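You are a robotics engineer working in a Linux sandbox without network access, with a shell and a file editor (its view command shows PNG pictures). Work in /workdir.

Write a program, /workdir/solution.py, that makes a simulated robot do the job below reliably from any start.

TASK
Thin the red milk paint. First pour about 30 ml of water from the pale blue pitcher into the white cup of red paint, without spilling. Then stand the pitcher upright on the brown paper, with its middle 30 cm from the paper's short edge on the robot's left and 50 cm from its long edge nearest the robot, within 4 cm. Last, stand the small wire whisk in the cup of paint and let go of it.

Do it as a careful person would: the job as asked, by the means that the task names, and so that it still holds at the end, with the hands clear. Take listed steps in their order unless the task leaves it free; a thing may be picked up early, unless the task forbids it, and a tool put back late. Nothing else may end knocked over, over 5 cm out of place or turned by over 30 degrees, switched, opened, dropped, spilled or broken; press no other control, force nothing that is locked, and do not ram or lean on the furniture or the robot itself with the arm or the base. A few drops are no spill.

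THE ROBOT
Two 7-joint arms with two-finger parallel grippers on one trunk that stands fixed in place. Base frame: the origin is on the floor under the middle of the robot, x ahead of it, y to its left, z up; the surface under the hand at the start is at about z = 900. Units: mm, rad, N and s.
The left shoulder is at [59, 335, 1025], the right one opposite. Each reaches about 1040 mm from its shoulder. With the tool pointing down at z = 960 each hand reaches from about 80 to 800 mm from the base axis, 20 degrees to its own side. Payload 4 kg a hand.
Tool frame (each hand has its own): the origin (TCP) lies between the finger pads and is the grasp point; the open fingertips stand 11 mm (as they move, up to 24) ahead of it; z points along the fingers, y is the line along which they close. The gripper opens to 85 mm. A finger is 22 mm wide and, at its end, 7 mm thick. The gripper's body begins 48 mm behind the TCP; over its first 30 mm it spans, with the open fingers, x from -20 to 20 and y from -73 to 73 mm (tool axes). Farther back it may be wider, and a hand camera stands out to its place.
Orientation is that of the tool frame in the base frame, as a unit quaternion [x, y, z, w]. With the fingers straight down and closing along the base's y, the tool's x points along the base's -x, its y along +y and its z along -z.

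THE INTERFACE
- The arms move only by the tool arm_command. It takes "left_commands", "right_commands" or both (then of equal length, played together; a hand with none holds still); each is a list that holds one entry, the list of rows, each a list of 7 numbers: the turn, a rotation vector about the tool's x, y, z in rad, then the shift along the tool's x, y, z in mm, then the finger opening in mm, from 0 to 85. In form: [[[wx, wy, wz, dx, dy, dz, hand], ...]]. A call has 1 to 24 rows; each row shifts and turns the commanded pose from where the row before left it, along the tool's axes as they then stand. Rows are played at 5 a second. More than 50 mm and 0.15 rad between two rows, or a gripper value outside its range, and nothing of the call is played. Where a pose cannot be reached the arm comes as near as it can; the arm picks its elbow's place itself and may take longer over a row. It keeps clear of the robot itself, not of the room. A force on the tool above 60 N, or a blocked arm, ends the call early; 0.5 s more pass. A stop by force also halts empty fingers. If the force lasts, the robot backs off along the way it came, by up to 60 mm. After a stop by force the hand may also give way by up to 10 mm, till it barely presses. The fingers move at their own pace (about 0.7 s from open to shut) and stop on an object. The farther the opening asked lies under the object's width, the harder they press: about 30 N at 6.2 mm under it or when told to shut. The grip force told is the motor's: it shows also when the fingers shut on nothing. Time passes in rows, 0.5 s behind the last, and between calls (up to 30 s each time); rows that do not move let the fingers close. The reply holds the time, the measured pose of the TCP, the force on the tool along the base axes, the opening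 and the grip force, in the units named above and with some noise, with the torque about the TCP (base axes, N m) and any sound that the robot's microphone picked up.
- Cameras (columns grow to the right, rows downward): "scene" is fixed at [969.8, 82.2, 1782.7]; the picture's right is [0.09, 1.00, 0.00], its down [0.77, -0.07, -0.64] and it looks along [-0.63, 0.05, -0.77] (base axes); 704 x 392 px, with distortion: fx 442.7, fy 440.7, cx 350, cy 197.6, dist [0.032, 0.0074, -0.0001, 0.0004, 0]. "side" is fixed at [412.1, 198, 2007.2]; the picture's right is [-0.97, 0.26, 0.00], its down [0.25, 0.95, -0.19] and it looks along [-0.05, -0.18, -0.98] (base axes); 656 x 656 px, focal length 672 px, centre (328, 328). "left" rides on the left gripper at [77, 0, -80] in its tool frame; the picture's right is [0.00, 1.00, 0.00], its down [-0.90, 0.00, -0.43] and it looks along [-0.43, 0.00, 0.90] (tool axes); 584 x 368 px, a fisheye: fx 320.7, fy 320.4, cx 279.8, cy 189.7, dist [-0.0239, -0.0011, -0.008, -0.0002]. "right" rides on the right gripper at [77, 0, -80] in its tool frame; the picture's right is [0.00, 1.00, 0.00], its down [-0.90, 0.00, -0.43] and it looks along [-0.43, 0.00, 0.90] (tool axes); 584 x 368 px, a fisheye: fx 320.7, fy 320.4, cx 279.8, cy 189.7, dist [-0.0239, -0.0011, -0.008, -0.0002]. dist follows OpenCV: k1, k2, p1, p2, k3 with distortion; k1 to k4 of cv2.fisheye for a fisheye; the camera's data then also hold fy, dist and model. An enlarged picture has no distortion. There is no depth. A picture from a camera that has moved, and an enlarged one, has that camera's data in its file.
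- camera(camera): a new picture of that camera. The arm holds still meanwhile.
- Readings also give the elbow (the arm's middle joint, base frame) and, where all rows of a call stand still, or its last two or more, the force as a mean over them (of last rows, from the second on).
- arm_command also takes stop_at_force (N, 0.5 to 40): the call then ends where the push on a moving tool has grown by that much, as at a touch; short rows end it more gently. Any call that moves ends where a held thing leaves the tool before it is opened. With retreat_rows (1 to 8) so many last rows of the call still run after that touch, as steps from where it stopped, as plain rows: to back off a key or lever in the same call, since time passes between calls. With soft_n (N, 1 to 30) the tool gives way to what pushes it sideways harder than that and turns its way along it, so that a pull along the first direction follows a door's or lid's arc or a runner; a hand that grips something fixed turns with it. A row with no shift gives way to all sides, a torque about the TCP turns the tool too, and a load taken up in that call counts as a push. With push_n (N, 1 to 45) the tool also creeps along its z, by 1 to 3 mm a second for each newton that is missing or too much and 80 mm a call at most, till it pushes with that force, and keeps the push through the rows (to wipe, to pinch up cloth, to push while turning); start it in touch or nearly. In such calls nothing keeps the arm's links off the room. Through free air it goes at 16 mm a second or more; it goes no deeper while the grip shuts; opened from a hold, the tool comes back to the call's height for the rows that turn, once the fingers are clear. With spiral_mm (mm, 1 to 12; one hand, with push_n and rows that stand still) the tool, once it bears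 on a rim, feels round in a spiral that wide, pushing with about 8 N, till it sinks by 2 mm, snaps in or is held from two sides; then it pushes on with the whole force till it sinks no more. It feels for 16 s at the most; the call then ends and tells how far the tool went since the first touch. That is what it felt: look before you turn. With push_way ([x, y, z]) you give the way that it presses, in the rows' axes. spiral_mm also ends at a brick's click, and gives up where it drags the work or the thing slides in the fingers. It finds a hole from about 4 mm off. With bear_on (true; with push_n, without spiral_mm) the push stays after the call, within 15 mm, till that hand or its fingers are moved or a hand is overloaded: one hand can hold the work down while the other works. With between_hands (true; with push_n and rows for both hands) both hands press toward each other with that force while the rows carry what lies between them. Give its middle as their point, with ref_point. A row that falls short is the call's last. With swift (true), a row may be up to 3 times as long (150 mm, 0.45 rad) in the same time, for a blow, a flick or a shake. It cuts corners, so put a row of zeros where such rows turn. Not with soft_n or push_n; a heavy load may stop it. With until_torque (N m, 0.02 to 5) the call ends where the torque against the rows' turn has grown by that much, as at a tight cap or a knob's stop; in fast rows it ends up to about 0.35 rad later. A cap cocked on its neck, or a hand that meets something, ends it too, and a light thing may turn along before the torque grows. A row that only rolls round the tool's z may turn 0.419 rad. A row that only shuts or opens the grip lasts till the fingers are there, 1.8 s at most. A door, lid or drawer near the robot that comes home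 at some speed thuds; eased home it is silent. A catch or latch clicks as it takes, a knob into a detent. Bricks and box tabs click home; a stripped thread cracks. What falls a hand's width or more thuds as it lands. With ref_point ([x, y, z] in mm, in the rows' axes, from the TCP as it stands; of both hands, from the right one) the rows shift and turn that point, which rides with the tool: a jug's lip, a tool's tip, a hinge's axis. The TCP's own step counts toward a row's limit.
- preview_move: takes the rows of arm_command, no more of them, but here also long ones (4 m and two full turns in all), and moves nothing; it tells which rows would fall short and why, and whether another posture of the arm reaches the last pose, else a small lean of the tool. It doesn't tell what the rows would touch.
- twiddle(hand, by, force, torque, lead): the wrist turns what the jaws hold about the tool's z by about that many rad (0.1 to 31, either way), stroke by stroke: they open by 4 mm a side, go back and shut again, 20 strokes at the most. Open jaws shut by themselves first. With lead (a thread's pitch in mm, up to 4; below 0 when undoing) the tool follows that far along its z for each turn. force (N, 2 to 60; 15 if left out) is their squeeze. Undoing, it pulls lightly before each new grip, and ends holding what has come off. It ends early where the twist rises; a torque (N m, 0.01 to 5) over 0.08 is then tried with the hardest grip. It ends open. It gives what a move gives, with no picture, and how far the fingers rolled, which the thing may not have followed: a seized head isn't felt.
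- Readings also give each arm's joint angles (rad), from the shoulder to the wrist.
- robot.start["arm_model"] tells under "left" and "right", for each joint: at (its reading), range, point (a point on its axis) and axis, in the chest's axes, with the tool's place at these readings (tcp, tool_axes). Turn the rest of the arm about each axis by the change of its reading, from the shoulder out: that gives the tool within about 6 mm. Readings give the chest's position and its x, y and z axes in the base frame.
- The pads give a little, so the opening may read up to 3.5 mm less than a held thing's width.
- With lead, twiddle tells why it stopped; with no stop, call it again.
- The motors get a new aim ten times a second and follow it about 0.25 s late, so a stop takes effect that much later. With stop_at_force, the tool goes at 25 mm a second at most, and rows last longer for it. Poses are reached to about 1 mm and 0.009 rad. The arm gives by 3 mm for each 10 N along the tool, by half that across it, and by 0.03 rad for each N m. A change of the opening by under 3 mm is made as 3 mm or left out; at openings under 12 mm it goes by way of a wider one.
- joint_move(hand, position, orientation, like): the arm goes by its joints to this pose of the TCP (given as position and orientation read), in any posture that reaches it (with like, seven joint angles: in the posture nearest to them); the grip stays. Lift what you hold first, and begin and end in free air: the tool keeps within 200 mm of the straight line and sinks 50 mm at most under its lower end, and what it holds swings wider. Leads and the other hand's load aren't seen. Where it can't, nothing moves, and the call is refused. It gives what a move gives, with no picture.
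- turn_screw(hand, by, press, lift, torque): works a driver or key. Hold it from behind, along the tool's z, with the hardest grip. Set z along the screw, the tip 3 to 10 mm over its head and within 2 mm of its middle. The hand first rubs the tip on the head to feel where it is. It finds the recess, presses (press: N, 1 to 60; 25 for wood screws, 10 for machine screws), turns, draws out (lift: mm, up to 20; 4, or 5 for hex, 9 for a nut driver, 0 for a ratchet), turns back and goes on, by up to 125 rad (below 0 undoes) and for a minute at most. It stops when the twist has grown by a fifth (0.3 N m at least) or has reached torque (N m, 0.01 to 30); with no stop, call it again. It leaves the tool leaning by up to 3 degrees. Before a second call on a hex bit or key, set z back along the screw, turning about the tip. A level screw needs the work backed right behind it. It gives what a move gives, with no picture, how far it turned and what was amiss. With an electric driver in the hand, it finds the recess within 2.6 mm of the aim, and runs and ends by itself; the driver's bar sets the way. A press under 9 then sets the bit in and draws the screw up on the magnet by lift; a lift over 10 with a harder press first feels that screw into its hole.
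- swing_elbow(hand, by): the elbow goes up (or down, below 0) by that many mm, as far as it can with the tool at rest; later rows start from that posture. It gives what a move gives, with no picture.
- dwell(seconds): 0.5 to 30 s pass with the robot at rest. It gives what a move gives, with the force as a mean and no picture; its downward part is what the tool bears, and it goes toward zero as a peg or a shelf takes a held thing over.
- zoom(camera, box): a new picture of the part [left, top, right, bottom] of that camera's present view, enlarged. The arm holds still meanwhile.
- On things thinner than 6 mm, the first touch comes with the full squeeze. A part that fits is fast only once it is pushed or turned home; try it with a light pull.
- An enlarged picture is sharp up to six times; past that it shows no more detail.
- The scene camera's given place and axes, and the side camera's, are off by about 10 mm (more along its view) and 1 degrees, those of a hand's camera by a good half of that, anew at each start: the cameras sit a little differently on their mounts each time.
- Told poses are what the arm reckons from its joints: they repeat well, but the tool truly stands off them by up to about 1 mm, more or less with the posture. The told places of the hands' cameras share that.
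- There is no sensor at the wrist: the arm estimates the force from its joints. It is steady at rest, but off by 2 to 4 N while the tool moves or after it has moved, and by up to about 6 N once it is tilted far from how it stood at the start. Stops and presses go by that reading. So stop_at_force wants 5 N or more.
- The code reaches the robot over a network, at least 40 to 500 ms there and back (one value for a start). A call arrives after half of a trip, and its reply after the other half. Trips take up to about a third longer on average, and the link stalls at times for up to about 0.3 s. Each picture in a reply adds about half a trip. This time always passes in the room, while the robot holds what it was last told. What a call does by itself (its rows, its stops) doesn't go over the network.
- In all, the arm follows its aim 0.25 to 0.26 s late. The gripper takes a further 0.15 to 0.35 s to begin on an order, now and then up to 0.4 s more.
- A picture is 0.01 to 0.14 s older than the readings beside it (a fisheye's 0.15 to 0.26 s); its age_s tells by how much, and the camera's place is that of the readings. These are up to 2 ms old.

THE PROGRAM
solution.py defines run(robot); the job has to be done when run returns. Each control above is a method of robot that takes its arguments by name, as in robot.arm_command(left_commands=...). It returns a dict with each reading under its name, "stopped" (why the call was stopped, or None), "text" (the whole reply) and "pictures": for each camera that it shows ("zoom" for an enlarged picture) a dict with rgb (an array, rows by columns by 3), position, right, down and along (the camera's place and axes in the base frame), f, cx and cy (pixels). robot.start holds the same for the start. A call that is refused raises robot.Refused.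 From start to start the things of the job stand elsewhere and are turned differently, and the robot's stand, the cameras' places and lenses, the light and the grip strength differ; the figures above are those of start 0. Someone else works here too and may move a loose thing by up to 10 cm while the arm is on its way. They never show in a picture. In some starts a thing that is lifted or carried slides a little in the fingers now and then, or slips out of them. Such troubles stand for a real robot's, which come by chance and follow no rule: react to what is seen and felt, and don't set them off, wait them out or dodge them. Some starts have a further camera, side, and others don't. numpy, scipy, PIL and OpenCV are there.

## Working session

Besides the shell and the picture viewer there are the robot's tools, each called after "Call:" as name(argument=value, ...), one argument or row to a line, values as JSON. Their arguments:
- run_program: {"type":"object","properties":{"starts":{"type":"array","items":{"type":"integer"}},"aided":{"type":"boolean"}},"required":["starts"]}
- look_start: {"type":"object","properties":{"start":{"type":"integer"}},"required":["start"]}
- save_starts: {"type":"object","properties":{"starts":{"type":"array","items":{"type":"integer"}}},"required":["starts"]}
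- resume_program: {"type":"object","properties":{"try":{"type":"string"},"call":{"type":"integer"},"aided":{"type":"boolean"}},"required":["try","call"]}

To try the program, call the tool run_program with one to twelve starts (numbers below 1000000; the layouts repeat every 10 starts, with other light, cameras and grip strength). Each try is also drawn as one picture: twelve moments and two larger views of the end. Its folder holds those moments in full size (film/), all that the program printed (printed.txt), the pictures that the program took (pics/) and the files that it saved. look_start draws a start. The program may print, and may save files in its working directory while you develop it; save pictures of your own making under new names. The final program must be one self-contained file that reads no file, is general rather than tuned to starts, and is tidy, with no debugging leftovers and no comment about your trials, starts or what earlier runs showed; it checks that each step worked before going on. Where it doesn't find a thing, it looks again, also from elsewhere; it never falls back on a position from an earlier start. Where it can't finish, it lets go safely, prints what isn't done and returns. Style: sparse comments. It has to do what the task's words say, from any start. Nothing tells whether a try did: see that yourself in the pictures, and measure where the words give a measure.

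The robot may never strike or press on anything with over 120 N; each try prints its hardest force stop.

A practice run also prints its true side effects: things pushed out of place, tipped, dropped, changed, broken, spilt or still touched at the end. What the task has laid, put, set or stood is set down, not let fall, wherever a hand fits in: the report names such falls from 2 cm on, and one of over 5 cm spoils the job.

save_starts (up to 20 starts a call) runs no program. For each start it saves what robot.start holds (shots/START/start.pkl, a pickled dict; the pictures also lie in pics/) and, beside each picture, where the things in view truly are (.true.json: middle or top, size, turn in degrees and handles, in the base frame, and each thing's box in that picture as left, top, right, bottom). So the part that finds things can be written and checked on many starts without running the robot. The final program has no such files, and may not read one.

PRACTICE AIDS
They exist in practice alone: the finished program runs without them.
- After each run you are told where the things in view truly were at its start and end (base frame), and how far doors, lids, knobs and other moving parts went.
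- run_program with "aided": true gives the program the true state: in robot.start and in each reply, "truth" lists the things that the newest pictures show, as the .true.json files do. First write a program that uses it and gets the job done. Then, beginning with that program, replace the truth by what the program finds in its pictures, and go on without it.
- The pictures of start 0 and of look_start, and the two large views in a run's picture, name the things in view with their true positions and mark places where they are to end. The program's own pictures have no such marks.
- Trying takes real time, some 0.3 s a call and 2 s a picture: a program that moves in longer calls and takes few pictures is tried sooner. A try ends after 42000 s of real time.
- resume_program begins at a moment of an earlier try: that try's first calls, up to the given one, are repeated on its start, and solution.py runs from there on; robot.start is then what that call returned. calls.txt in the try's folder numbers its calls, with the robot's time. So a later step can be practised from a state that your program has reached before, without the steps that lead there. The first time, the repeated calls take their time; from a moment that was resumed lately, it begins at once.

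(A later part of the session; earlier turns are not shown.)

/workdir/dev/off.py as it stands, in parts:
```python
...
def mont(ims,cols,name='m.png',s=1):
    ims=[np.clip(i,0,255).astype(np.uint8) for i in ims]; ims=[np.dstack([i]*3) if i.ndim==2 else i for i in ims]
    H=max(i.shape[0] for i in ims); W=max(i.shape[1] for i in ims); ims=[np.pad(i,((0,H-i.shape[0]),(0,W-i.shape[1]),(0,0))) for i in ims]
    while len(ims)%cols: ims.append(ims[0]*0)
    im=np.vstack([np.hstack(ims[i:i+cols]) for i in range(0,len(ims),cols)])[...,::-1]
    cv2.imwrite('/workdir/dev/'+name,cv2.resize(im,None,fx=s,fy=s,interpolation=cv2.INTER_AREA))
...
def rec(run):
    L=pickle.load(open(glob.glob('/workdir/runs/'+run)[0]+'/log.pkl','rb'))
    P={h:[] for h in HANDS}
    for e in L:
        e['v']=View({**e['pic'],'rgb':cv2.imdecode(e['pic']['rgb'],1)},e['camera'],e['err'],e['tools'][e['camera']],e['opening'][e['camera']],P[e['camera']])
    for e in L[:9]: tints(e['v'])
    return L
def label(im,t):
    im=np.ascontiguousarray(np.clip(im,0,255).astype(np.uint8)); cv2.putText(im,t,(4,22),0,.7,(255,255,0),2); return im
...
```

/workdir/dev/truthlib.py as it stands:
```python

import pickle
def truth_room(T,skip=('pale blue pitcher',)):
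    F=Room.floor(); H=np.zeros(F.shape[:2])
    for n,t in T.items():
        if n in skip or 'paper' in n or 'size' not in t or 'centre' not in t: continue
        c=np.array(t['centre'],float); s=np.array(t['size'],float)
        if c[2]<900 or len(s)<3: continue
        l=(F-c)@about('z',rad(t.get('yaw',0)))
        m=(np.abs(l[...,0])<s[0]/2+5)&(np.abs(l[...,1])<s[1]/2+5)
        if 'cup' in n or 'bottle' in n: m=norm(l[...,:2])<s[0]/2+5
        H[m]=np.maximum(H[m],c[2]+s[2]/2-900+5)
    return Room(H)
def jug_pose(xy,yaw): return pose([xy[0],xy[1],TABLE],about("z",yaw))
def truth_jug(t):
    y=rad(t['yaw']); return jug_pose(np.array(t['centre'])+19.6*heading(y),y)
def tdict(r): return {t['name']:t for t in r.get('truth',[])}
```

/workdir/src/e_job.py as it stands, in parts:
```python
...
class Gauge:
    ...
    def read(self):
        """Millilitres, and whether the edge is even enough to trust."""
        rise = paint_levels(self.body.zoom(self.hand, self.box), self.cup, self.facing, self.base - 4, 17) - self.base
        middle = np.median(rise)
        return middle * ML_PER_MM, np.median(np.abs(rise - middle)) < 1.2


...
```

```bash
cd /workdir; for s in 120 121 122 123 124 125 126 127 128 129; do echo "== $s $(grep -h -E ' press ' runs/034_start$s/out.txt | tr -s ' ' | cut -c1-60)"; grep gauge runs/034_start$s/out.txt | awk '{printf "%s/%s/%s%s/%s ", $1,$4,$6,($7=="True"?"":"!"),$NF}' | tail -c 420; echo; grep -h -E "FINAL|again|freed|end real|Stopped|Could|whisk share|SOUND" runs/034_start$s/out.txt | tr -s ' ' | cut -c1-60 | tr '\n' '|'; echo; done
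```

```text
== 120  83.0 press -90 8 [ 0.7 -3.8 18.6] 0.1
142.0/58.3/0.0/434 143.2/60.5/0.0/470 144.4/62.6/-0.7/546 145.5/64.6/-0.7/594 146.7/66.7/-1.4/651 147.8/68.6/-4.8/710 149.7/68.6/-2.1/842 150.8/71.0/3.5/915 152.7/71.0/20.0/1038 153.6/71.5/25.5/1099 155.7/71.6/38.6/1221 
184.6 FINAL ml 43.5 reckoned 41.6|231.4 freed real 1866|233.2 whisk share 0.90 None None|237.2 freed real 1875|249.8 end real 31.5 min|
== 121  98.0 press -80 16 [ 0.9 -2.7 17.1] -2.4
156.8/57.9/0.7/549 158.5/60.1/0.7/615 160.2/62.2/-6.9/714 162.9/62.1/-2.8/960 164.6/64.3/0.7!/1084 167.2/64.4/13.1!/1245 168.7/65.0/24.2/1332 171.2/65.0/29.7/1465 
204.7 FINAL ml 36.6 reckoned 32.7|248.4 freed real 2018|250.6 whisk share 0.35 None None|261.3 freed real 2032|265.7 end real 34.0 min|
== 122 104.8 press -120 8 [ 2.5 -1.4 18.8] -0.1
166.4/58.2/0.7/506 168.5/60.1/0.7/588 170.6/62.3/0.7/656 172.7/64.5/6.2!/822 175.7/64.4/0.0/1194 177.8/66.4/23.5!/1423 180.6/66.7/27.6!/1660 182.6/67.6/31.1!/1834 185.4/67.6/56.6/2005 
220.2 FINAL ml 31.1 reckoned 59.6|268.3 freed real 4894|270.5 whisk share 0.95 None None|280.4 freed real 5455|285.9 end real 95.1 min|
== 123 175.7 press -60 8 [ 1.3 -1.8 21.8] 3.4
228.8/58.1/0.0/957 230.8/60.3/0.0/1085 232.8/62.3/0.0/1165 234.8/64.3/2.1/1333 237.1/66.8/4.8/1445 240.0/66.6/19.3/1576 241.9/67.3/26.9/1638 244.7/67.3/36.6/1742 
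280.4 FINAL ml 44.2 reckoned 39.6|320.2 freed real 2386|322.3 whisk share 0.72 None None|327.2 freed real 2412|331.1 end real 40.3 min|
== 124  86.0 press -110 16 [-1. -1.8 17.2] -1.7
131.0/57.9/0.7/436 132.3/60.0/0.7/493 133.5/62.1/-0.7/568 134.8/64.2/0.7/637 136.1/66.5/0.7/706 137.3/68.5/1.4/781 138.6/70.7/-2.1/871 140.1/73.0/2.8/962 142.1/72.9/18.6/1100 143.2/73.4/24.8/1166 145.3/73.4/32.4/1279 
Trying again: the pitcher is not in the hand.|Trying again: the pitcher slid in the fingers.|263.4 FINAL ml 38.0 reckoned 35.4|302.1 freed real 2270|304.0 whisk share 0.89 None None|308.4 freed real 2278|320.6 end real 38.2 min|
== 125  87.2 press -100 8 [ 0.8 -3.5 19.1] -0.5
142.3/58.3/-0.7/460 143.9/60.1/-1.4/522 145.5/62.2/-0.7/611 147.1/64.6/-2.1/709 148.7/66.5/9.0/818 151.1/66.5/20.7/971 152.5/67.1/26.2/1058 154.8/67.1/38.6/1201 
188.9 FINAL ml 45.5 reckoned 41.6|233.3 freed real 1870|235.3 whisk share 0.70 None None|246.3 freed real 1886|249.3 end real 31.5 min|
== 126  85.6 press -50 16 [ 0.1 1. 23. ] 2.4
135.5/58.2/0.7/402 137.4/60.3/2.8/488 140.0/60.4/2.1/553 141.9/62.6/2.1/596 143.7/64.5/2.1/681 145.5/66.4/-1.4/783 147.3/68.4/8.3/907 150.0/68.4/18.6!/1064 151.6/69.2/24.2/1167 154.2/69.2/35.2/1312 
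191.5 FINAL ml 42.8 reckoned 38.2|228.8 freed real 1956|230.9 whisk share 0.87 None None|235.4 freed real 1966|241.4 end real 32.9 min|
== 127 152.7 press -40 8 [ 3.4 0. 17.3] -0.9
203.0/57.9/0.0/884 204.1/59.9/0.0/952 205.1/61.9/0.7/1043 206.2/64.0/5.5/1168 208.1/64.0/-6.2/1373 209.1/66.2/17.9!/1481 211.0/66.2/37.3/1636 
Trying again: found no way on with the pitcher.|280.8 FINAL ml 23.5 reckoned 40.3|320.4 freed real 2244|322.1 whisk share 0.57 None None|327.6 freed real 2254|331.4 end real 37.6 min|
== 128 154.0 press -80 8 [ 1.2 2.8 18.7] -1.1
204.7/58.1/0.0/915 206.1/60.1/0.0/994 207.5/62.3/0.0/1082 208.9/64.4/0.0/1172 210.3/66.3/2.1/1259 211.7/68.7/15.2/1339 213.9/68.7/38.0/1442 
246.2 FINAL ml 47.6 reckoned 41.0|280.9 freed real 1949|283.6 whisk share 0.63 None None|286.9 freed real 1956|291.7 end real 32.7 min|
== 129  81.5 press -80 16 [ 0.3 -1.6 17.1] -1.9
131.4/58.2/0.0/412 132.6/59.7/0.0/455 133.9/62.3/0.0/497 135.2/64.0/0.7/541 136.4/66.0/0.7/591 137.7/68.3/-9.0/662 139.8/68.3/1.4/785 141.0/70.4/-2.1/873 142.5/72.7/9.7/959 144.5/72.7/29.7/1095 
174.1 FINAL ml 39.3 reckoned 32.7|211.2 freed real 1729|213.0 whisk share 0.42 None None|222.7 freed real 1749|227.2 end real 29.8 min|
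```

```bash
cd /workdir; sed -n '/base/,$p' runs/034_start122/out.txt | tr -s ' ' | cut -c1-110 | grep -v "grip err\|carried" ; echo; sed -n '/145.3/,$p' runs/034_start124/out.txt | tr -s ' ' | cut -c1-130 | grep -v carried | head -40; cat dev/t31.py; cat dev/lm.py
```

```text
159.5 base 41.3
166.4 gauge tilt 58.2 ml 0.7 True Fz 19 59.5 None None real 506
168.5 gauge tilt 60.1 ml 0.7 True Fz 19 59.5 None None real 588
170.6 gauge tilt 62.3 ml 0.7 True Fz 19 59.5 None None real 656
172.7 gauge tilt 64.5 ml 6.2 False Fz 20 59.5 None None real 822
175.7 gauge tilt 64.4 ml 0.0 True Fz 20 59.5 None None real 1194
177.8 gauge tilt 66.4 ml 23.5 False Fz 20 59.5 None None real 1423
180.6 gauge tilt 66.7 ml 27.6 False Fz 19 59.5 None None real 1660
182.6 gauge tilt 67.6 ml 31.1 False Fz 19 59.5 None None real 1834
185.4 gauge tilt 67.6 ml 56.6 True Fz 19 59.5 None None real 2005
193.7 way pitcher {'swing': 0.42, 'ease': 0.84, 'cost': 0.06} open 59.5
196.8 grip sh [85 86 85 87 86 87] turn [-0.6 -2.4 -1.3] mm 2.4 open 59.5 z 47
200.9 grip sh [87 87 89 88 88 87] turn [-0.9 -2.5 -1.7] mm 1.9 open 59.5 z 33
204.2 grip sh [85 87 86 88 85 87] turn [-0.6 -2.3 -1.4] mm 2.0 open 59.5 z 33
210.3 STOP arm_command stopped in row 5 (left hand): the force on the tool changed by as much as was as
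213.8 set down dz 1.4
217.2 confirm pitcher share 0.79
220.2 FINAL ml 31.1 reckoned 59.6
230.0 travel left {'index': 0.0, 'handle': 0, 'roll': 25, 'ease': 0.26, 'cost': 0.1}
234.1 confirm whisk share 0.93
236.5 confirm whisk share 0.88
240.5 STOP arm_command stopped in row 10 (left hand): the force on the tool changed by as much as was a
246.4 way whisk {'handle': 0, 'roll': 25, 'ease': 0.26, 'cost': 0.03} open 10.1
268.3 freed real 4894
270.5 whisk share 0.95 None None
280.4 freed real 5455
Done, with about 60 ml poured.
285.9 end real 95.1 min

145.3 gauge tilt 73.4 ml 32.4 True Fz 18 59.1 None None real 1279
152.7 way pitcher {'swing': 1.26, 'ease': 1.0, 'cost': 0.05} open 58.4
156.8 grip sh [79 79 79 79 79 80] turn [-3.5 3. -5.5] mm 12.9 open 58.4 z 45
160.5 grip sh [78 78 78 77 78 77] turn [-6.3 -3.6 -5.6] mm 18.4 open 58.4 z 6
163.6 STOP arm_command stopped in row 8 (left hand): the held thing left the tool; the commanded pose i
175.3 searching pitcher share 0.78
187.9 search pitcher 
Trying again: the pitcher is not in the hand.
198.2 travel left {'index': 2.0, 'ease': 1.0, 'cost': 0.24}
201.4 confirm pitcher share 0.70
202.8 confirm pitcher share 0.83
211.7 grip sh [91 92 77 91 73 59] turn [-1. -1.5 0.7] mm 21.7 open 59.7 z -2
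217.1 STOP arm_command stopped in row 11 (left hand): the force on the tool changed by as much as was a
221.1 set down dz -4.7
223.4 confirm pitcher share 0.75
Trying again: the pitcher slid in the fingers.
230.3 travel left {'index': 2.0, 'ease': 1.0, 'cost': 0.18}
232.5 confirm pitcher share 0.72
233.9 confirm pitcher share 0.78
243.0 grip sh [84 83 82 84 82 80] turn [-0.8 -0.4 0.1] mm 3.1 open 59.1 z 18
244.9 way pitcher {'swing': 0.0, 'ease': 1.0, 'cost': 0.04} open 59.1
246.7 grip sh [82 82 83 83 80 78] turn [-0.8 -0.3 0.1] mm 2.9 open 59.1 z 33
248.9 grip sh [82 83 83 85 81 79] turn [-0.8 -0.2 0.1] mm 3.0 open 59.1 z 18
251.0 grip sh [83 83 82 83 81 78] turn [-1. -0.1 0.1] mm 2.3 open 59.1 z 18
255.3 STOP arm_command stopped in row 9 (left hand): the force on the tool changed by as much as was as
258.2 set down dz -1.6
261.2 confirm pitcher share 0.72
263.4 FINAL ml 38.0 reckoned 35.4
268.6 travel left {'index': 0.0, 'handle': 15, 'roll': 25, 'ease': 0.24, 'cost': 0.09}
271.9 confirm whisk share 0.93
274.4 confirm whisk share 0.90
282.7 way whisk {'handle': 15, 'roll': 25, 'ease': 0.27, 'cost': 0.03} open 9.9
302.1 freed real 2270
304.0 whisk share 0.89 None None
308.4 freed real 2278
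Done, with about 35 ml poured.
320.6 end real 38.2 min
exec(open('/workdir/dev/off.py').read())
ims=[]
sel=eval(sys.argv[3]) if len(sys.argv)>3 else range(1,12)
for n in sys.argv[1].split(','):
    fs=sorted(glob.glob('/workdir/runs/%s/film/*.png'%n)); F=[cv2.GaussianBlur(cv2.imread(f)[...,::-1].astype(np.float32),(0,0),1.5) for f in fs]
    for k in sel:
        f,im=fs[k],F[k]
        d=np.log(im+5)-np.log(F[0]+5); d=d[...,0]-d[...,1]; d-=np.median(d); ims.append(label(np.dstack([128+2500*d]*3),n[-3:]+' '+f[-8:-4]))
mont(ims,int(sys.argv[4]) if len(sys.argv)>4 else len(sel),s=float(sys.argv[2]))
exec(open('/workdir/dev/off.py').read())
ims=[]
for run in sys.argv[1].split(','):
  for i,e in enumerate(rec(run)):
    tag,t,cam=e['tag'],e['time'],e['camera']
    if eval(sys.argv[4]):
        v=e['v']; im=label(v.rgb,'%d %s %.0f'%(i,tag,t))
        if e['held']=='pitcher' and len(sys.argv)>5: draw(im,v,e['tools']['left']@inv(e['grip']),JUG)
        s=min(584/im.shape[1],368/im.shape[0]); ims.append(cv2.resize(im,None,fx=s,fy=s,interpolation=cv2.INTER_AREA))
mont(ims,int(sys.argv[2]),s=float(sys.argv[3])); print(len(ims))
```

View /workdir/runs/034_start122/film.png

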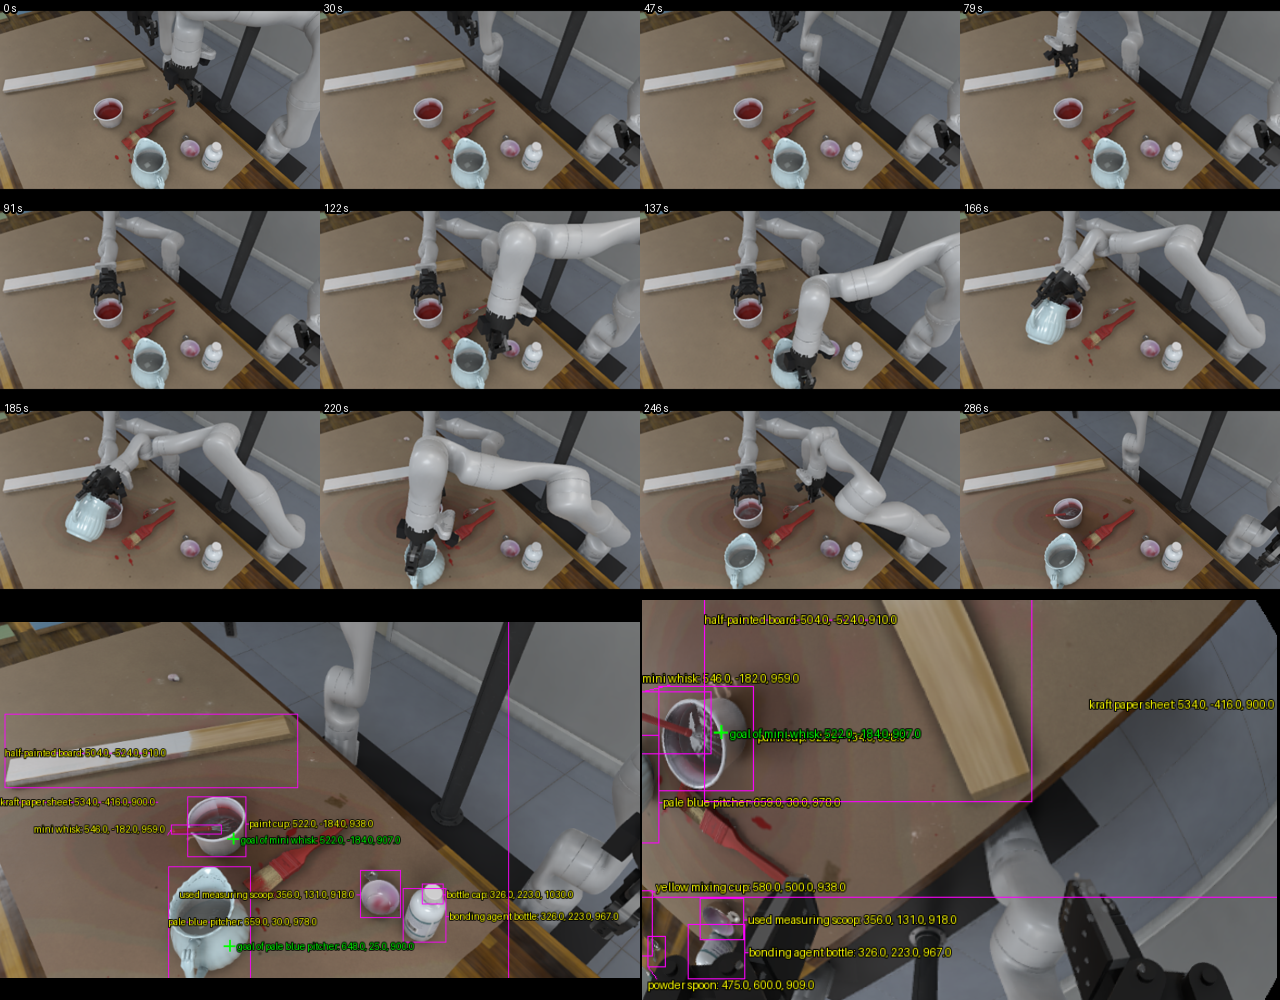

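```bash
cd /workdir; cat dev/off.py | head -40; cat > dev/t35.py <<'P'
exec(open('/workdir/dev/off.py').read())
ims=[]; n=int(sys.argv[2])
for run in sys.argv[1].split(','):
    L=[e for e in rec(run) if e['tag'] in('read','__init__') and e['v'].model is None]
    for e in L[:1]+L[-(n-1):]:
        im=cv2.resize(e['v'].rgb,(300,170),interpolation=cv2.INTER_AREA); ims.append(label(im,'%s %.1f'%(run[-3:],e['time'])))
mont(ims,n,s=float(sys.argv[3]))
P
python dev/t35.py 034_start120,034_start122,034_start127,034_start128,034_start121 7 0.9
```

```text
import pickle,sys,time,glob
for f in sorted(glob.glob('/workdir/src/[a-d]*.py')): exec(compile(open(f).read(),f,'exec'))
def load(n):
    V,T,S=pickle.load(open(f'/workdir/runs/013_start{n}/survey.pkl','rb'))
    err={h:np.zeros(6) for h in HANDS}
    P={h:[] for h in HANDS}
    return [View(p,h,err[h],t,o,P[h]) for h,p,t,o in V],T,S,err
def mont(ims,cols,name='m.png',s=1):
    ims=[np.clip(i,0,255).astype(np.uint8) for i in ims]; ims=[np.dstack([i]*3) if i.ndim==2 else i for i in ims]
    H=max(i.shape[0] for i in ims); W=max(i.shape[1] for i in ims); ims=[np.pad(i,((0,H-i.shape[0]),(0,W-i.shape[1]),(0,0))) for i in ims]
    while len(ims)%cols: ims.append(ims[0]*0)
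    im=np.vstack([np.hstack(ims[i:i+cols]) for i in range(0,len(ims),cols)])[...,::-1]
    cv2.imwrite('/workdir/dev/'+name,cv2.resize(im,None,fx=s,fy=s,interpolation=cv2.INTER_AREA))
def cal(n):
    V,T,S,err=load(n); E=pickle.load(open('/workdir/dev/errs.pkl','rb'))[n]
    for h in HANDS: err[h][:]=E[h]
    return V,T,S
exec(open('/workdir/dev/truthlib.py').read())
def rec(run):
    L=pickle.load(open(glob.glob('/workdir/runs/'+run)[0]+'/log.pkl','rb'))
    P={h:[] for h in HANDS}
    for e in L:
        e['v']=View({**e['pic'],'rgb':cv2.imdecode(e['pic']['rgb'],1)},e['camera'],e['err'],e['tools'][e['camera']],e['opening'][e['camera']],P[e['camera']])
    for e in L[:9]: tints(e['v'])
    return L
def label(im,t):
    im=np.ascontiguousarray(np.clip(im,0,255).astype(np.uint8)); cv2.putText(im,t,(4,22),0,.7,(255,255,0),2); return im
def draw(im,v,T,shape,col=(255,0,0)):
    pts,_=outline(v,T,shape)
    for p in v.project(carry(T,pts)).clip(-9,2000): cv2.circle(im,tuple(p.astype(int)),1,col,-1)
    return im
```

View /workdir/dev/m.png

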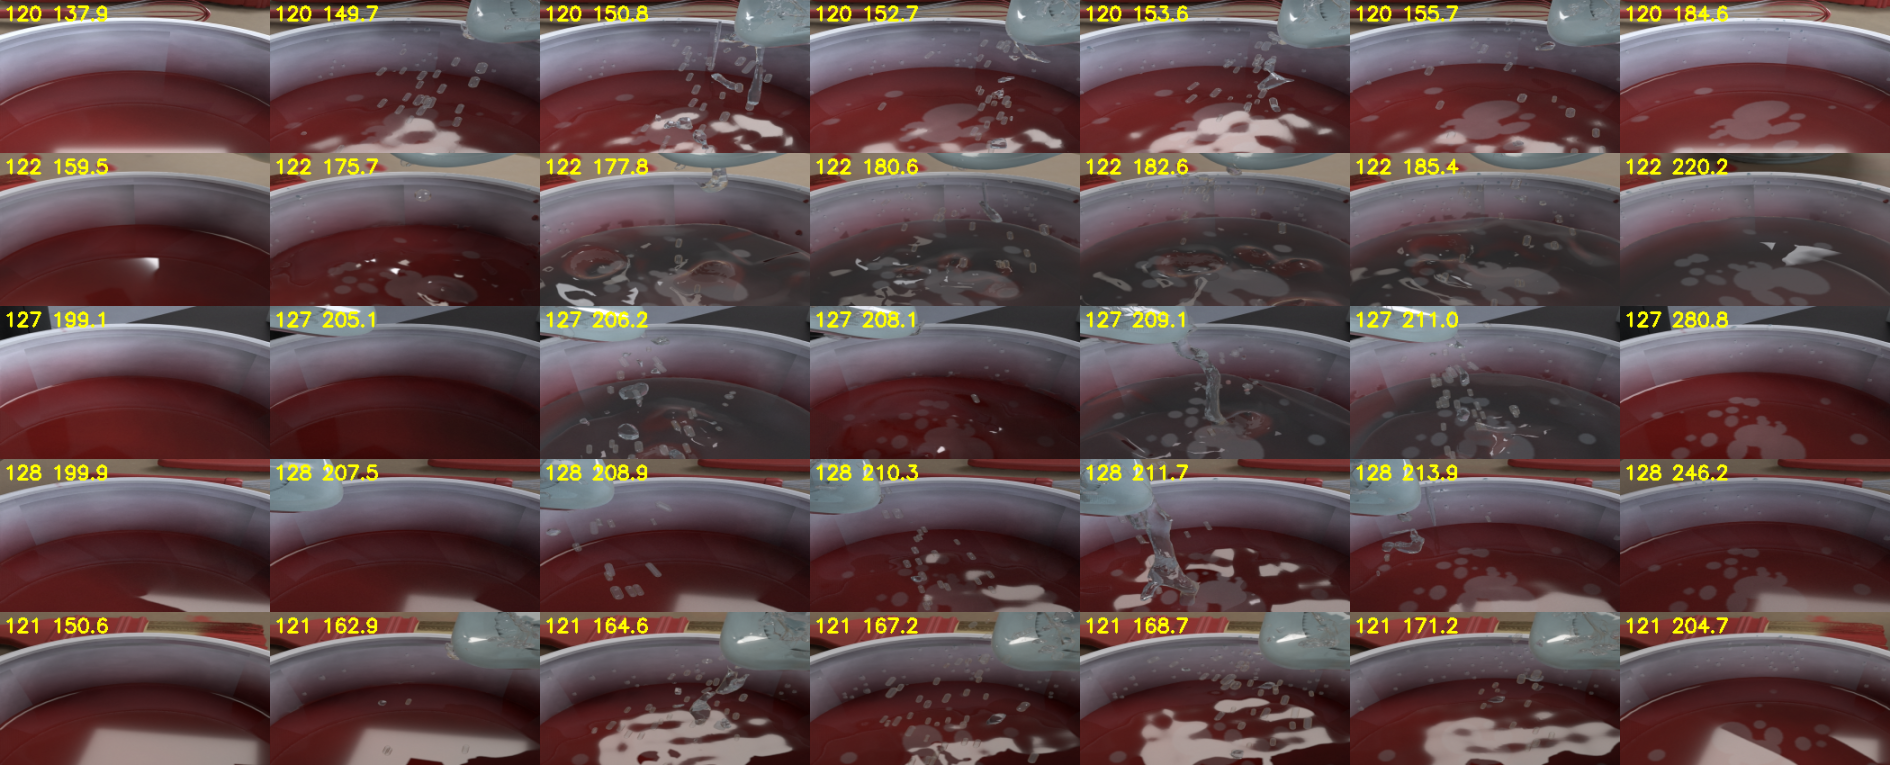

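```bash
cd /workdir; for D in runs/027_* runs/026_*; do echo "== $D $(cat $D/out.txt $D/printed.txt 2>/dev/null | head -1 | cut -c1-120)"; cat $D/out.txt $D/printed.txt 2>/dev/null | tail -12 | tr -s ' ' | cut -c1-62 | tr '\n' '|' | cut -c1-620; echo; done
```

```text
== runs/027_start14 {'az': 250, 'force': 17, 'dips': 6, 'presses': 0, 'step': 6, 'up': 1.0}
[ 0.5 2.1 -2. ]|down 3 135.8 cup [498.0, -144.0, 938.0] 0 154.0 F [ 1.4 -1. 24|[ 1.8 2.2 -1.3]|in 139.0 cup [498.0, -144.0, 938.0] 0 154.0 F [ 1.4 -1. 24.7] |released 140.9 cup [498.0, -144.0, 938.0] 0 154.0 F [ 1.5 -0.8|left away 143.1 cup [498.0, -144.0, 938.0] 0 154.0 F [ 1.5 -0.|waited 149.4 cup [498.0, -144.0, 938.0] 0 154.0 F [ 1.4 -0.8 2|eased 85.1 155.7:498,-144,938/0/154 157.0:498,-144,938/0/154 1|eased 159.8 cup [498.0, -144.0, 938.0] 0 154.0 F [ 0. -2.1 1.1|away 162.9 cup [498.0, -144.0, 938.0] 0 154.0 F [ 0.6 -1. 0.4]|end 167.2 cup [498.0, -144.0, 938.0] 0 154.0 F [ 0.6 -1.1 0.4]|real minutes 12.02509

== runs/027_start24 {'az': 250, 'force': 17, 'dips': 0, 'presses': 6, 'step': 6, 'up': 1.0}
again 59.4 cup [505.0, -146.0, 938.0] 1 141.0 F [ 0.1 -1.9 18.|eased 85.3 63.0:504,-147,938/1/141 63.9:504,-147,938/0/141 64.|eased 64.8 cup [504.0, -147.0, 938.0] 0 141.0 F [-0.2 0.2 1.3]|again 69.9 cup [504.0, -147.0, 938.0] 1 140.0 F [ 2. -1.3 19.9|eased 85.3 73.5:503,-147,938/1/141 74.4:503,-147,938/1/141 75.|eased 75.3 cup [503.0, -147.0, 938.0] 1 141.0 F [ 0.9 -0.1 2.4|again 80.3 cup [504.0, -147.0, 938.0] 1 141.0 F [ 1.3 -2.3 21.|eased 85.3 84.0:504,-147,938/1/141 84.9:504,-147,938/1/141 85.|eased 86.6 cup [504.0, -147.0, 938.0] 0 141.0 F [1.4 0.2 3.9] |away 89.2 cup [503.0, -147.0, 938.0] 0 141.0 F [ 0.8 

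== runs/027_start34 {'az': 250, 'force': 17, 'dips': 1, 'presses': 0, 'step': 2, 'up': 0.4}
[-0.5 -0.7 1.9]|down 3 53.0 cup [499.0, -146.0, 938.0] 0 154.0 F [ 1.7 -0.5 25|[-1. -2.1 -0.1]|in 56.0 cup [499.0, -146.0, 938.0] 0 154.0 F [ 1.7 -0.4 25. ] |released 57.8 cup [499.0, -146.0, 938.0] 0 154.0 F [ 2.1 -0.3 |left away 59.8 cup [499.0, -146.0, 938.0] 0 154.0 F [ 2. -0.2 |waited 65.8 cup [499.0, -146.0, 938.0] 0 154.0 F [ 2.1 -0.4 25|eased 85.0 75.2:499,-147,938/0/154 76.4:499,-147,938/0/154 77.|eased 78.8 cup [499.0, -147.0, 938.0] 0 154.0 F [0.4 0.3 0.6] |away 81.7 cup [499.0, -147.0, 938.0] 0 154.0 F [1.5 1. 0.4] 85|end 85.7 cup [499.0, -147.0, 938.0] 0 154.0 F [1.5 1.1 0.4] 85|real minutes 3.854750

== runs/027_start4 {'az': 250, 'force': 17, 'dips': 1, 'presses': 0, 'step': 6, 'up': 1.0}
[-1.9 0.2 -0.8]|down 3 46.8 cup [501.0, -146.0, 938.0] 0 154.0 F [ 1. -0.4 19.|[-1.1 1.2 -0.4]|in 49.7 cup [501.0, -146.0, 938.0] 0 154.0 F [ 1. -0.5 19.6] 8|released 51.3 cup [501.0, -146.0, 938.0] 0 154.0 F [ 1. -0.4 1|left away 53.1 cup [500.0, -146.0, 938.0] 0 154.0 F [ 1.3 -1.9|waited 59.0 cup [500.0, -146.0, 938.0] 0 154.0 F [ 1.6 -1.2 19|eased 85.2 63.4:500,-146,938/0/154 64.5:500,-146,938/0/154 65.|eased 66.5 cup [500.0, -146.0, 938.0] 0 154.0 F [-0.4 -0.7 -2.|away 69.2 cup [500.0, -146.0, 938.0] 0 154.0 F [ 0.1 1.5 -2.5]|end 73.0 cup [500.0, -146.0, 938.0] 0 154.0 F [ 0.3 1.5 -2.5] |real minutes 3.164128

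== runs/027_start44 {'az': 250, 'force': 17, 'dips': 0, 'presses': 6, 'step': 6, 'up': 5}
again 52.0 cup [500.0, -141.0, 938.0] 1 162.0 F [-1.1 4.2 20.5|eased 85.2 53.8:500,-141,938/0/162 54.7:500,-141,938/0/162 55.|eased 55.6 cup [500.0, -141.0, 938.0] 0 162.0 F [-1.6 4.4 3.1]|again 59.9 cup [500.0, -140.0, 938.0] 0 162.0 F [-1.1 4.5 20.5|eased 85.2 61.8:500,-140,938/0/162 62.7:500,-140,938/0/162 63.|eased 63.6 cup [500.0, -140.0, 938.0] 0 162.0 F [-3.1 8.1 4.8]|again 67.9 cup [501.0, -139.0, 938.0] 0 162.0 F [-1.7 6.7 22.7|eased 84.9 69.8:501,-139,938/0/162 70.6:501,-139,938/0/162 71.|eased 72.4 cup [501.0, -139.0, 938.0] 0 162.0 F [-1.1 7.9 5. ]|away 75.0 cup [502.0, -139.0, 938.0] 0 162.0 F [-2.5 

== runs/027_start74 {'az': 250, 'force': 17, 'dips': 0, 'presses': 6, 'step': 6, 'up': 0.4}
again 81.0 cup [519.0, -146.0, 938.0] 1 118.0 F [-0.8 -2.9 18.|eased 85.3 90.7:523,-140,938/0/135 91.6:523,-140,938/0/135 92.|eased 92.5 cup [523.0, -140.0, 938.0] 0 135.0 F [-2.3 0.1 -2.4|again 98.4 cup [523.0, -139.0, 938.0] 1 136.0 F [-3.4 -2.8 14.|eased 85.3 106.2:523,-140,938/0/135 107.1:523,-140,938/0/135 1|eased 108.0 cup [523.0, -140.0, 938.0] 0 135.0 F [-1.2 -0.3 -1|again 114.7 cup [524.0, -139.0, 938.0] 1 135.0 F [ 0.7 -3.9 17|eased 85.3 123.2:523,-139,938/0/135 124.1:523,-139,938/0/135 1|eased 125.9 cup [523.0, -139.0, 938.0] 0 135.0 F [-1.2 -1.5 -2|away 128.3 cup [523.0, -139.0, 938.0] 0 135.0 F [-1.3

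== runs/027_start84 {'az': 250, 'force': 28, 'dips': 1, 'presses': 0, 'step': 6, 'up': 5}
[ 0. 0.8 -0.6]|down 3 60.3 cup [499.0, -144.0, 938.0] 0 154.0 F [ 0.5 -1.2 28|[-0.6 -0.5 0.5]|in 63.7 cup [499.0, -144.0, 938.0] 0 154.0 F [ 0.6 -1.3 29. ] |released 66.0 cup [499.0, -144.0, 938.0] 0 154.0 F [ 0.5 -1.2 |left away 68.4 cup [499.0, -144.0, 938.0] 0 154.0 F [ 0.3 -1.5|waited 74.8 cup [499.0, -144.0, 938.0] 0 154.0 F [ 0.4 -1.7 28|eased 85.2 78.6:499,-144,938/0/154 80.2:499,-144,938/0/154 81.|eased 83.4 cup [499.0, -144.0, 938.0] 0 154.0 F [-1.3 -1.6 -2.|away 87.0 cup [499.0, -144.0, 938.0] 0 154.0 F [-0.8 -0.4 0.2]|end 91.4 cup [499.0, -144.0, 938.0] 0 154.0 F [-1.3 0.5 -0.2] |real minutes 3.8494680

== runs/026_start14 {'test': 'whisk', 'kind': 'press', 'az': 250, 'pitch': 8, 'force': 15, 'step': 1.0, 'fwd': 12, 'high': 8, 'release': [3.
down 18 46.1 cup [498.0, -144.0, 938.0] 0 154.0 F [ 1.3 -3.5 2|[ 0.7 -0.1 6.7]|down 0 48.0 cup [498.0, -144.0, 938.0] 1 154.0 F [-0.9 -2.2 19|[ 6.1 -3.5 25.6]|released 51.7 cup [498.0, -144.0, 938.0] 0 154.0 F [ 0.8 -1.9 |left away 53.7 cup [498.0, -144.0, 938.0] 0 154.0 F [-0.1 -2.1|waited 58.0 cup [498.0, -144.0, 938.0] 0 154.0 F [-0.2 -2. 21.|before 85.1 59.8:498,-144,938/0/154|eased 85.1 64.2:498,-145,938/0/154 65.6:498,-145,938/0/154 67.|lifted 85.1 75.0:498,-145,938/0/154 76.4:498,-145,938/0/154 77|away 80.0 cup [498.0, -145.0, 938.0] 0 154.0 F [ 0.3 -2. 0.6] |real minutes 4.735237987836202|

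== runs/026_start24 {'test': 'whisk', 'kind': 'pinch', 'az': 250, 'pitch': 30, 'force': 1.5, 'step': 1.0, 'fwd': 12, 'high': 8, 'release': [
[ 3.7 -5.3 -1.4]|down 0 39.4 cup [495.0, -139.0, 938.0] 0 156.0 F [-3.3 4.2 7.4|[ 4.3 -7.4 1.7]|released 41.7 cup [496.0, -141.0, 939.0] 1 156.0 F [-2.1 1.9 8|left away 43.5 cup [496.0, -141.0, 939.0] 1 156.0 F [-2.6 3.5 |waited 47.2 cup [497.0, -143.0, 939.0] 1 155.0 F [-1.4 2.4 8.3|before 9.1 48.2:497,-143,939/1/155|open +3 12.5 50.9:497,-142,938/0/158 52.5:498,-142,938/0/157 5|open +12 21.3 57.4:498,-142,938/0/157 58.2:498,-142,938/0/157 |lifted 21.3 64.3:498,-142,938/0/157 65.2:498,-142,938/0/157 66|away 67.7 cup [498.0, -142.0, 938.0] 0 157.0 F [ 0.1 1.8 -1. ]|real minutes 6.172465312480926|

== runs/026_start34 {'test': 'pour', 'kind': 'press', 'az': 250, 'pitch': 8, 'force': 7, 'step': 1.0, 'fwd': 12, 'high': 8, 'release': [3.5,
back 82.7 cup [498.0, -144.0, 938.0] 0 154.0 F [ 1.1 -0.3 7.9]| rise -19.49999999999993|back 84.7 cup [498.0, -144.0, 938.0] 0 154.0 F [ 1.1 -0.3 7.9]| rise -20.59999999999993|back 88.7 cup [498.0, -144.0, 938.0] 0 154.0 F [ 1.1 -0.2 7.9]| rise -8.69999999999997|30 91.7 cup [498.0, -144.0, 938.0] 0 154.0 F [ 0.9 -0.2 7.8] 8|before 84.7 93.0:498,-144,938/0/154|eased 85.0 96.8:498,-144,938/0/152 98.0:498,-144,938/0/152 99.|lifted 85.0 106.6:498,-144,938/0/151 107.8:498,-144,938/0/153 |away 111.0 cup [498.0, -144.0, 938.0] 0 153.0 F [1.3 0.2 0. ] |real minutes 53.85619825919469|

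== runs/026_start4 {'test': 'whisk', 'kind': None, 'az': 250, 'pitch': 8, 'force': 15, 'step': 1.0, 'fwd': 12, 'high': 8, 'release': [3.5, 
near 25.6 cup [499.0, -147.0, 938.0] 0 154.0 F [ 0.1 -0.7 -2.6|[ 472. -147. 1022.]|down 35 27.4 cup [499.0, -147.0, 938.0] 0 152.0 F [-0.1 -0.8 -|[-1.1 0.6 0.7]|down 18 28.9 cup [499.0, -151.0, 938.0] 0 151.0 F [ 0.1 -0.8 -|[-2.8 -0.5 1.1]|down 0 30.5 cup [498.0, -155.0, 938.0] 0 150.0 F [ 0.1 -0.8 -2|[-2. -0.5 2.2]|released 32.1 cup [498.0, -156.0, 938.0] 0 149.0 F [ 0.2 -0.9 |left away 34.0 cup [498.0, -156.0, 938.0] 0 149.0 F [ 0.5 -1. |waited 37.8 cup [498.0, -156.0, 938.0] 0 149.0 F [ 0.5 -0.7 -3|real minutes 4.110093343257904|

== runs/026_start44 {'test': 'pour', 'kind': 'press', 'az': 250, 'pitch': 8, 'force': 15, 'step': 0.6, 'fwd': 12, 'high': 8, 'release': [3.5
back 63.9 cup [497.0, -143.0, 938.0] 0 154.0 F [-0.9 5.6 22.6]| rise 5.59999999999998|back 65.6 cup [497.0, -143.0, 938.0] 0 154.0 F [-0.9 5.6 22.7]| rise 6.299999999999979|back 69.3 cup [497.0, -143.0, 938.0] 0 154.0 F [-1. 5.4 22.6] | rise 6.1999999999999815|30 71.7 cup [497.0, -143.0, 938.0] 0 154.0 F [-1.1 5.2 22.3] 8|before 85.2 72.6:497,-143,938/0/154|eased 85.2 77.0:498,-146,938/0/-170 77.9:498,-146,938/0/-170 7|lifted 85.2 84.6:498,-146,938/0/-170 85.5:498,-146,938/0/-170 |away 88.1 cup [498.0, -146.0, 938.0] 0 -170.0 F [-1.4 6.3 3.5]|real minutes 20.34295083284378|

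== runs/026_start54 {'test': 'pour', 'kind': 'press', 'az': 250, 'pitch': 8, 'force': 15, 'step': 1.6, 'fwd': 12, 'high': 8, 'release': [3.5
back 79.2 cup [498.0, -145.0, 938.0] 0 154.0 F [1.3 0.6 1.5] 8| rise -0.09999999999999787|back 81.1 cup [498.0, -145.0, 938.0] 0 154.0 F [1.4 0.7 1.5] 8| rise 0.0|back 85.0 cup [498.0, -145.0, 938.0] 0 154.0 F [1.4 0.5 1.4] 8| rise 0.0|30 89.9 cup [498.0, -145.0, 938.0] 0 154.0 F [0.6 1.3 1.1] 85.|before 85.1 90.9:498,-145,938/0/154|eased 85.1 94.7:494,-143,938/0/154 95.7:494,-143,938/0/154 96.|lifted 85.1 102.9:494,-143,938/0/154 104.0:494,-143,938/0/154 |away 106.9 cup [494.0, -143.0, 938.0] 0 154.0 F [ 2.9 4. -1.9]|real minutes 22.63221966425578|

== runs/026_start74 {'test': 'pour', 'kind': 'pinch', 'az': 250, 'pitch': 30, 'force': 1.5, 'step': 1.0, 'fwd': 12, 'high': 8, 'release': [3
 rise 2.4999999999999893|back 59.0 cup [497.0, -144.0, 938.0] 0 154.0 F [-1.3 -2.4 6. ]| rise 2.79999999999999|back 62.6 cup [498.0, -144.0, 938.0] 0 154.0 F [0.5 0.8 3.1] 9| rise 2.999999999999993|30 64.5 cup [498.0, -144.0, 938.0] 0 155.0 F [-6.1 -5.4 13.3] |before 9.3 65.4:498,-144,938/0/155|open +3 12.5 68.4:500,-142,938/0/154 69.3:500,-142,938/0/154 7|open +12 21.5 75.0:501,-145,938/0/165 75.9:501,-145,938/0/165 |lifted 21.5 82.1:501,-145,938/0/165 83.0:501,-145,938/0/165 83|away 85.5 cup [501.0, -145.0, 938.0] 0 165.0 F [-1. -0.5 -0.2]|real minutes 19.76234675645828|

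== runs/026_start84 {'test': 'pour', 'kind': 'pinch', 'az': 250, 'pitch': 45, 'force': 1.5, 'step': 0.6, 'fwd': 12, 'high': 0, 'release': [3
 rise 5.999999999999979|back 82.1 cup [500.0, -139.0, 938.0] 0 159.0 F [-2.3 -0.9 2.4]| rise 6.5999999999999766|back 86.5 cup [500.0, -139.0, 938.0] 0 159.0 F [-2.2 -0.6 3.3]| rise 6.5999999999999766|30 89.2 cup [500.0, -139.0, 938.0] 0 159.0 F [-2.1 -2.7 6.6] 7|before 7.2 90.7:500,-139,938/0/159|open +3 10.8 94.1:499,-139,938/0/159 95.7:499,-139,938/0/159 9|open +12 18.9 103.6:499,-139,938/0/159 105.2:499,-139,938/0/15|lifted 18.9 114.6:499,-139,938/0/159 116.3:499,-139,938/0/159 |away 120.3 cup [499.0, -139.0, 938.0] 0 159.0 F [-3. -0.7 -1.5|real minutes 22.857558484872182|

== runs/026_start94 {'test': 'pour', 'kind': 'pinch', 'az': 250, 'pitch': 30, 'force': 0, 'step': 1.6, 'fwd': 12, 'high': -5, 'release': [3.
 rise 6.999999999999975|back 85.6 cup [497.0, -145.0, 938.0] 0 153.0 F [-0.1 1.2 5.4] | rise 7.399999999999977|back 89.9 cup [497.0, -145.0, 938.0] 0 153.0 F [-0.2 1.3 5.4] | rise 7.499999999999972|30 93.4 cup [497.0, -145.0, 938.0] 0 153.0 F [-0.2 1.3 5.5] 9.|before 9.6 94.8:497,-145,938/0/153|open +3 13.2 98.0:497,-145,938/0/153 99.4:497,-145,938/0/154 1|open +12 21.6 106.9:499,-146,938/0/151 109.2:499,-147,938/0/15|lifted 21.2 118.0:499,-146,938/0/151 119.5:499,-146,938/0/151 |away 123.2 cup [499.0, -146.0, 938.0] 0 151.0 F [-0.5 1.8 1.5]|real minutes 22.056802491346996|
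```

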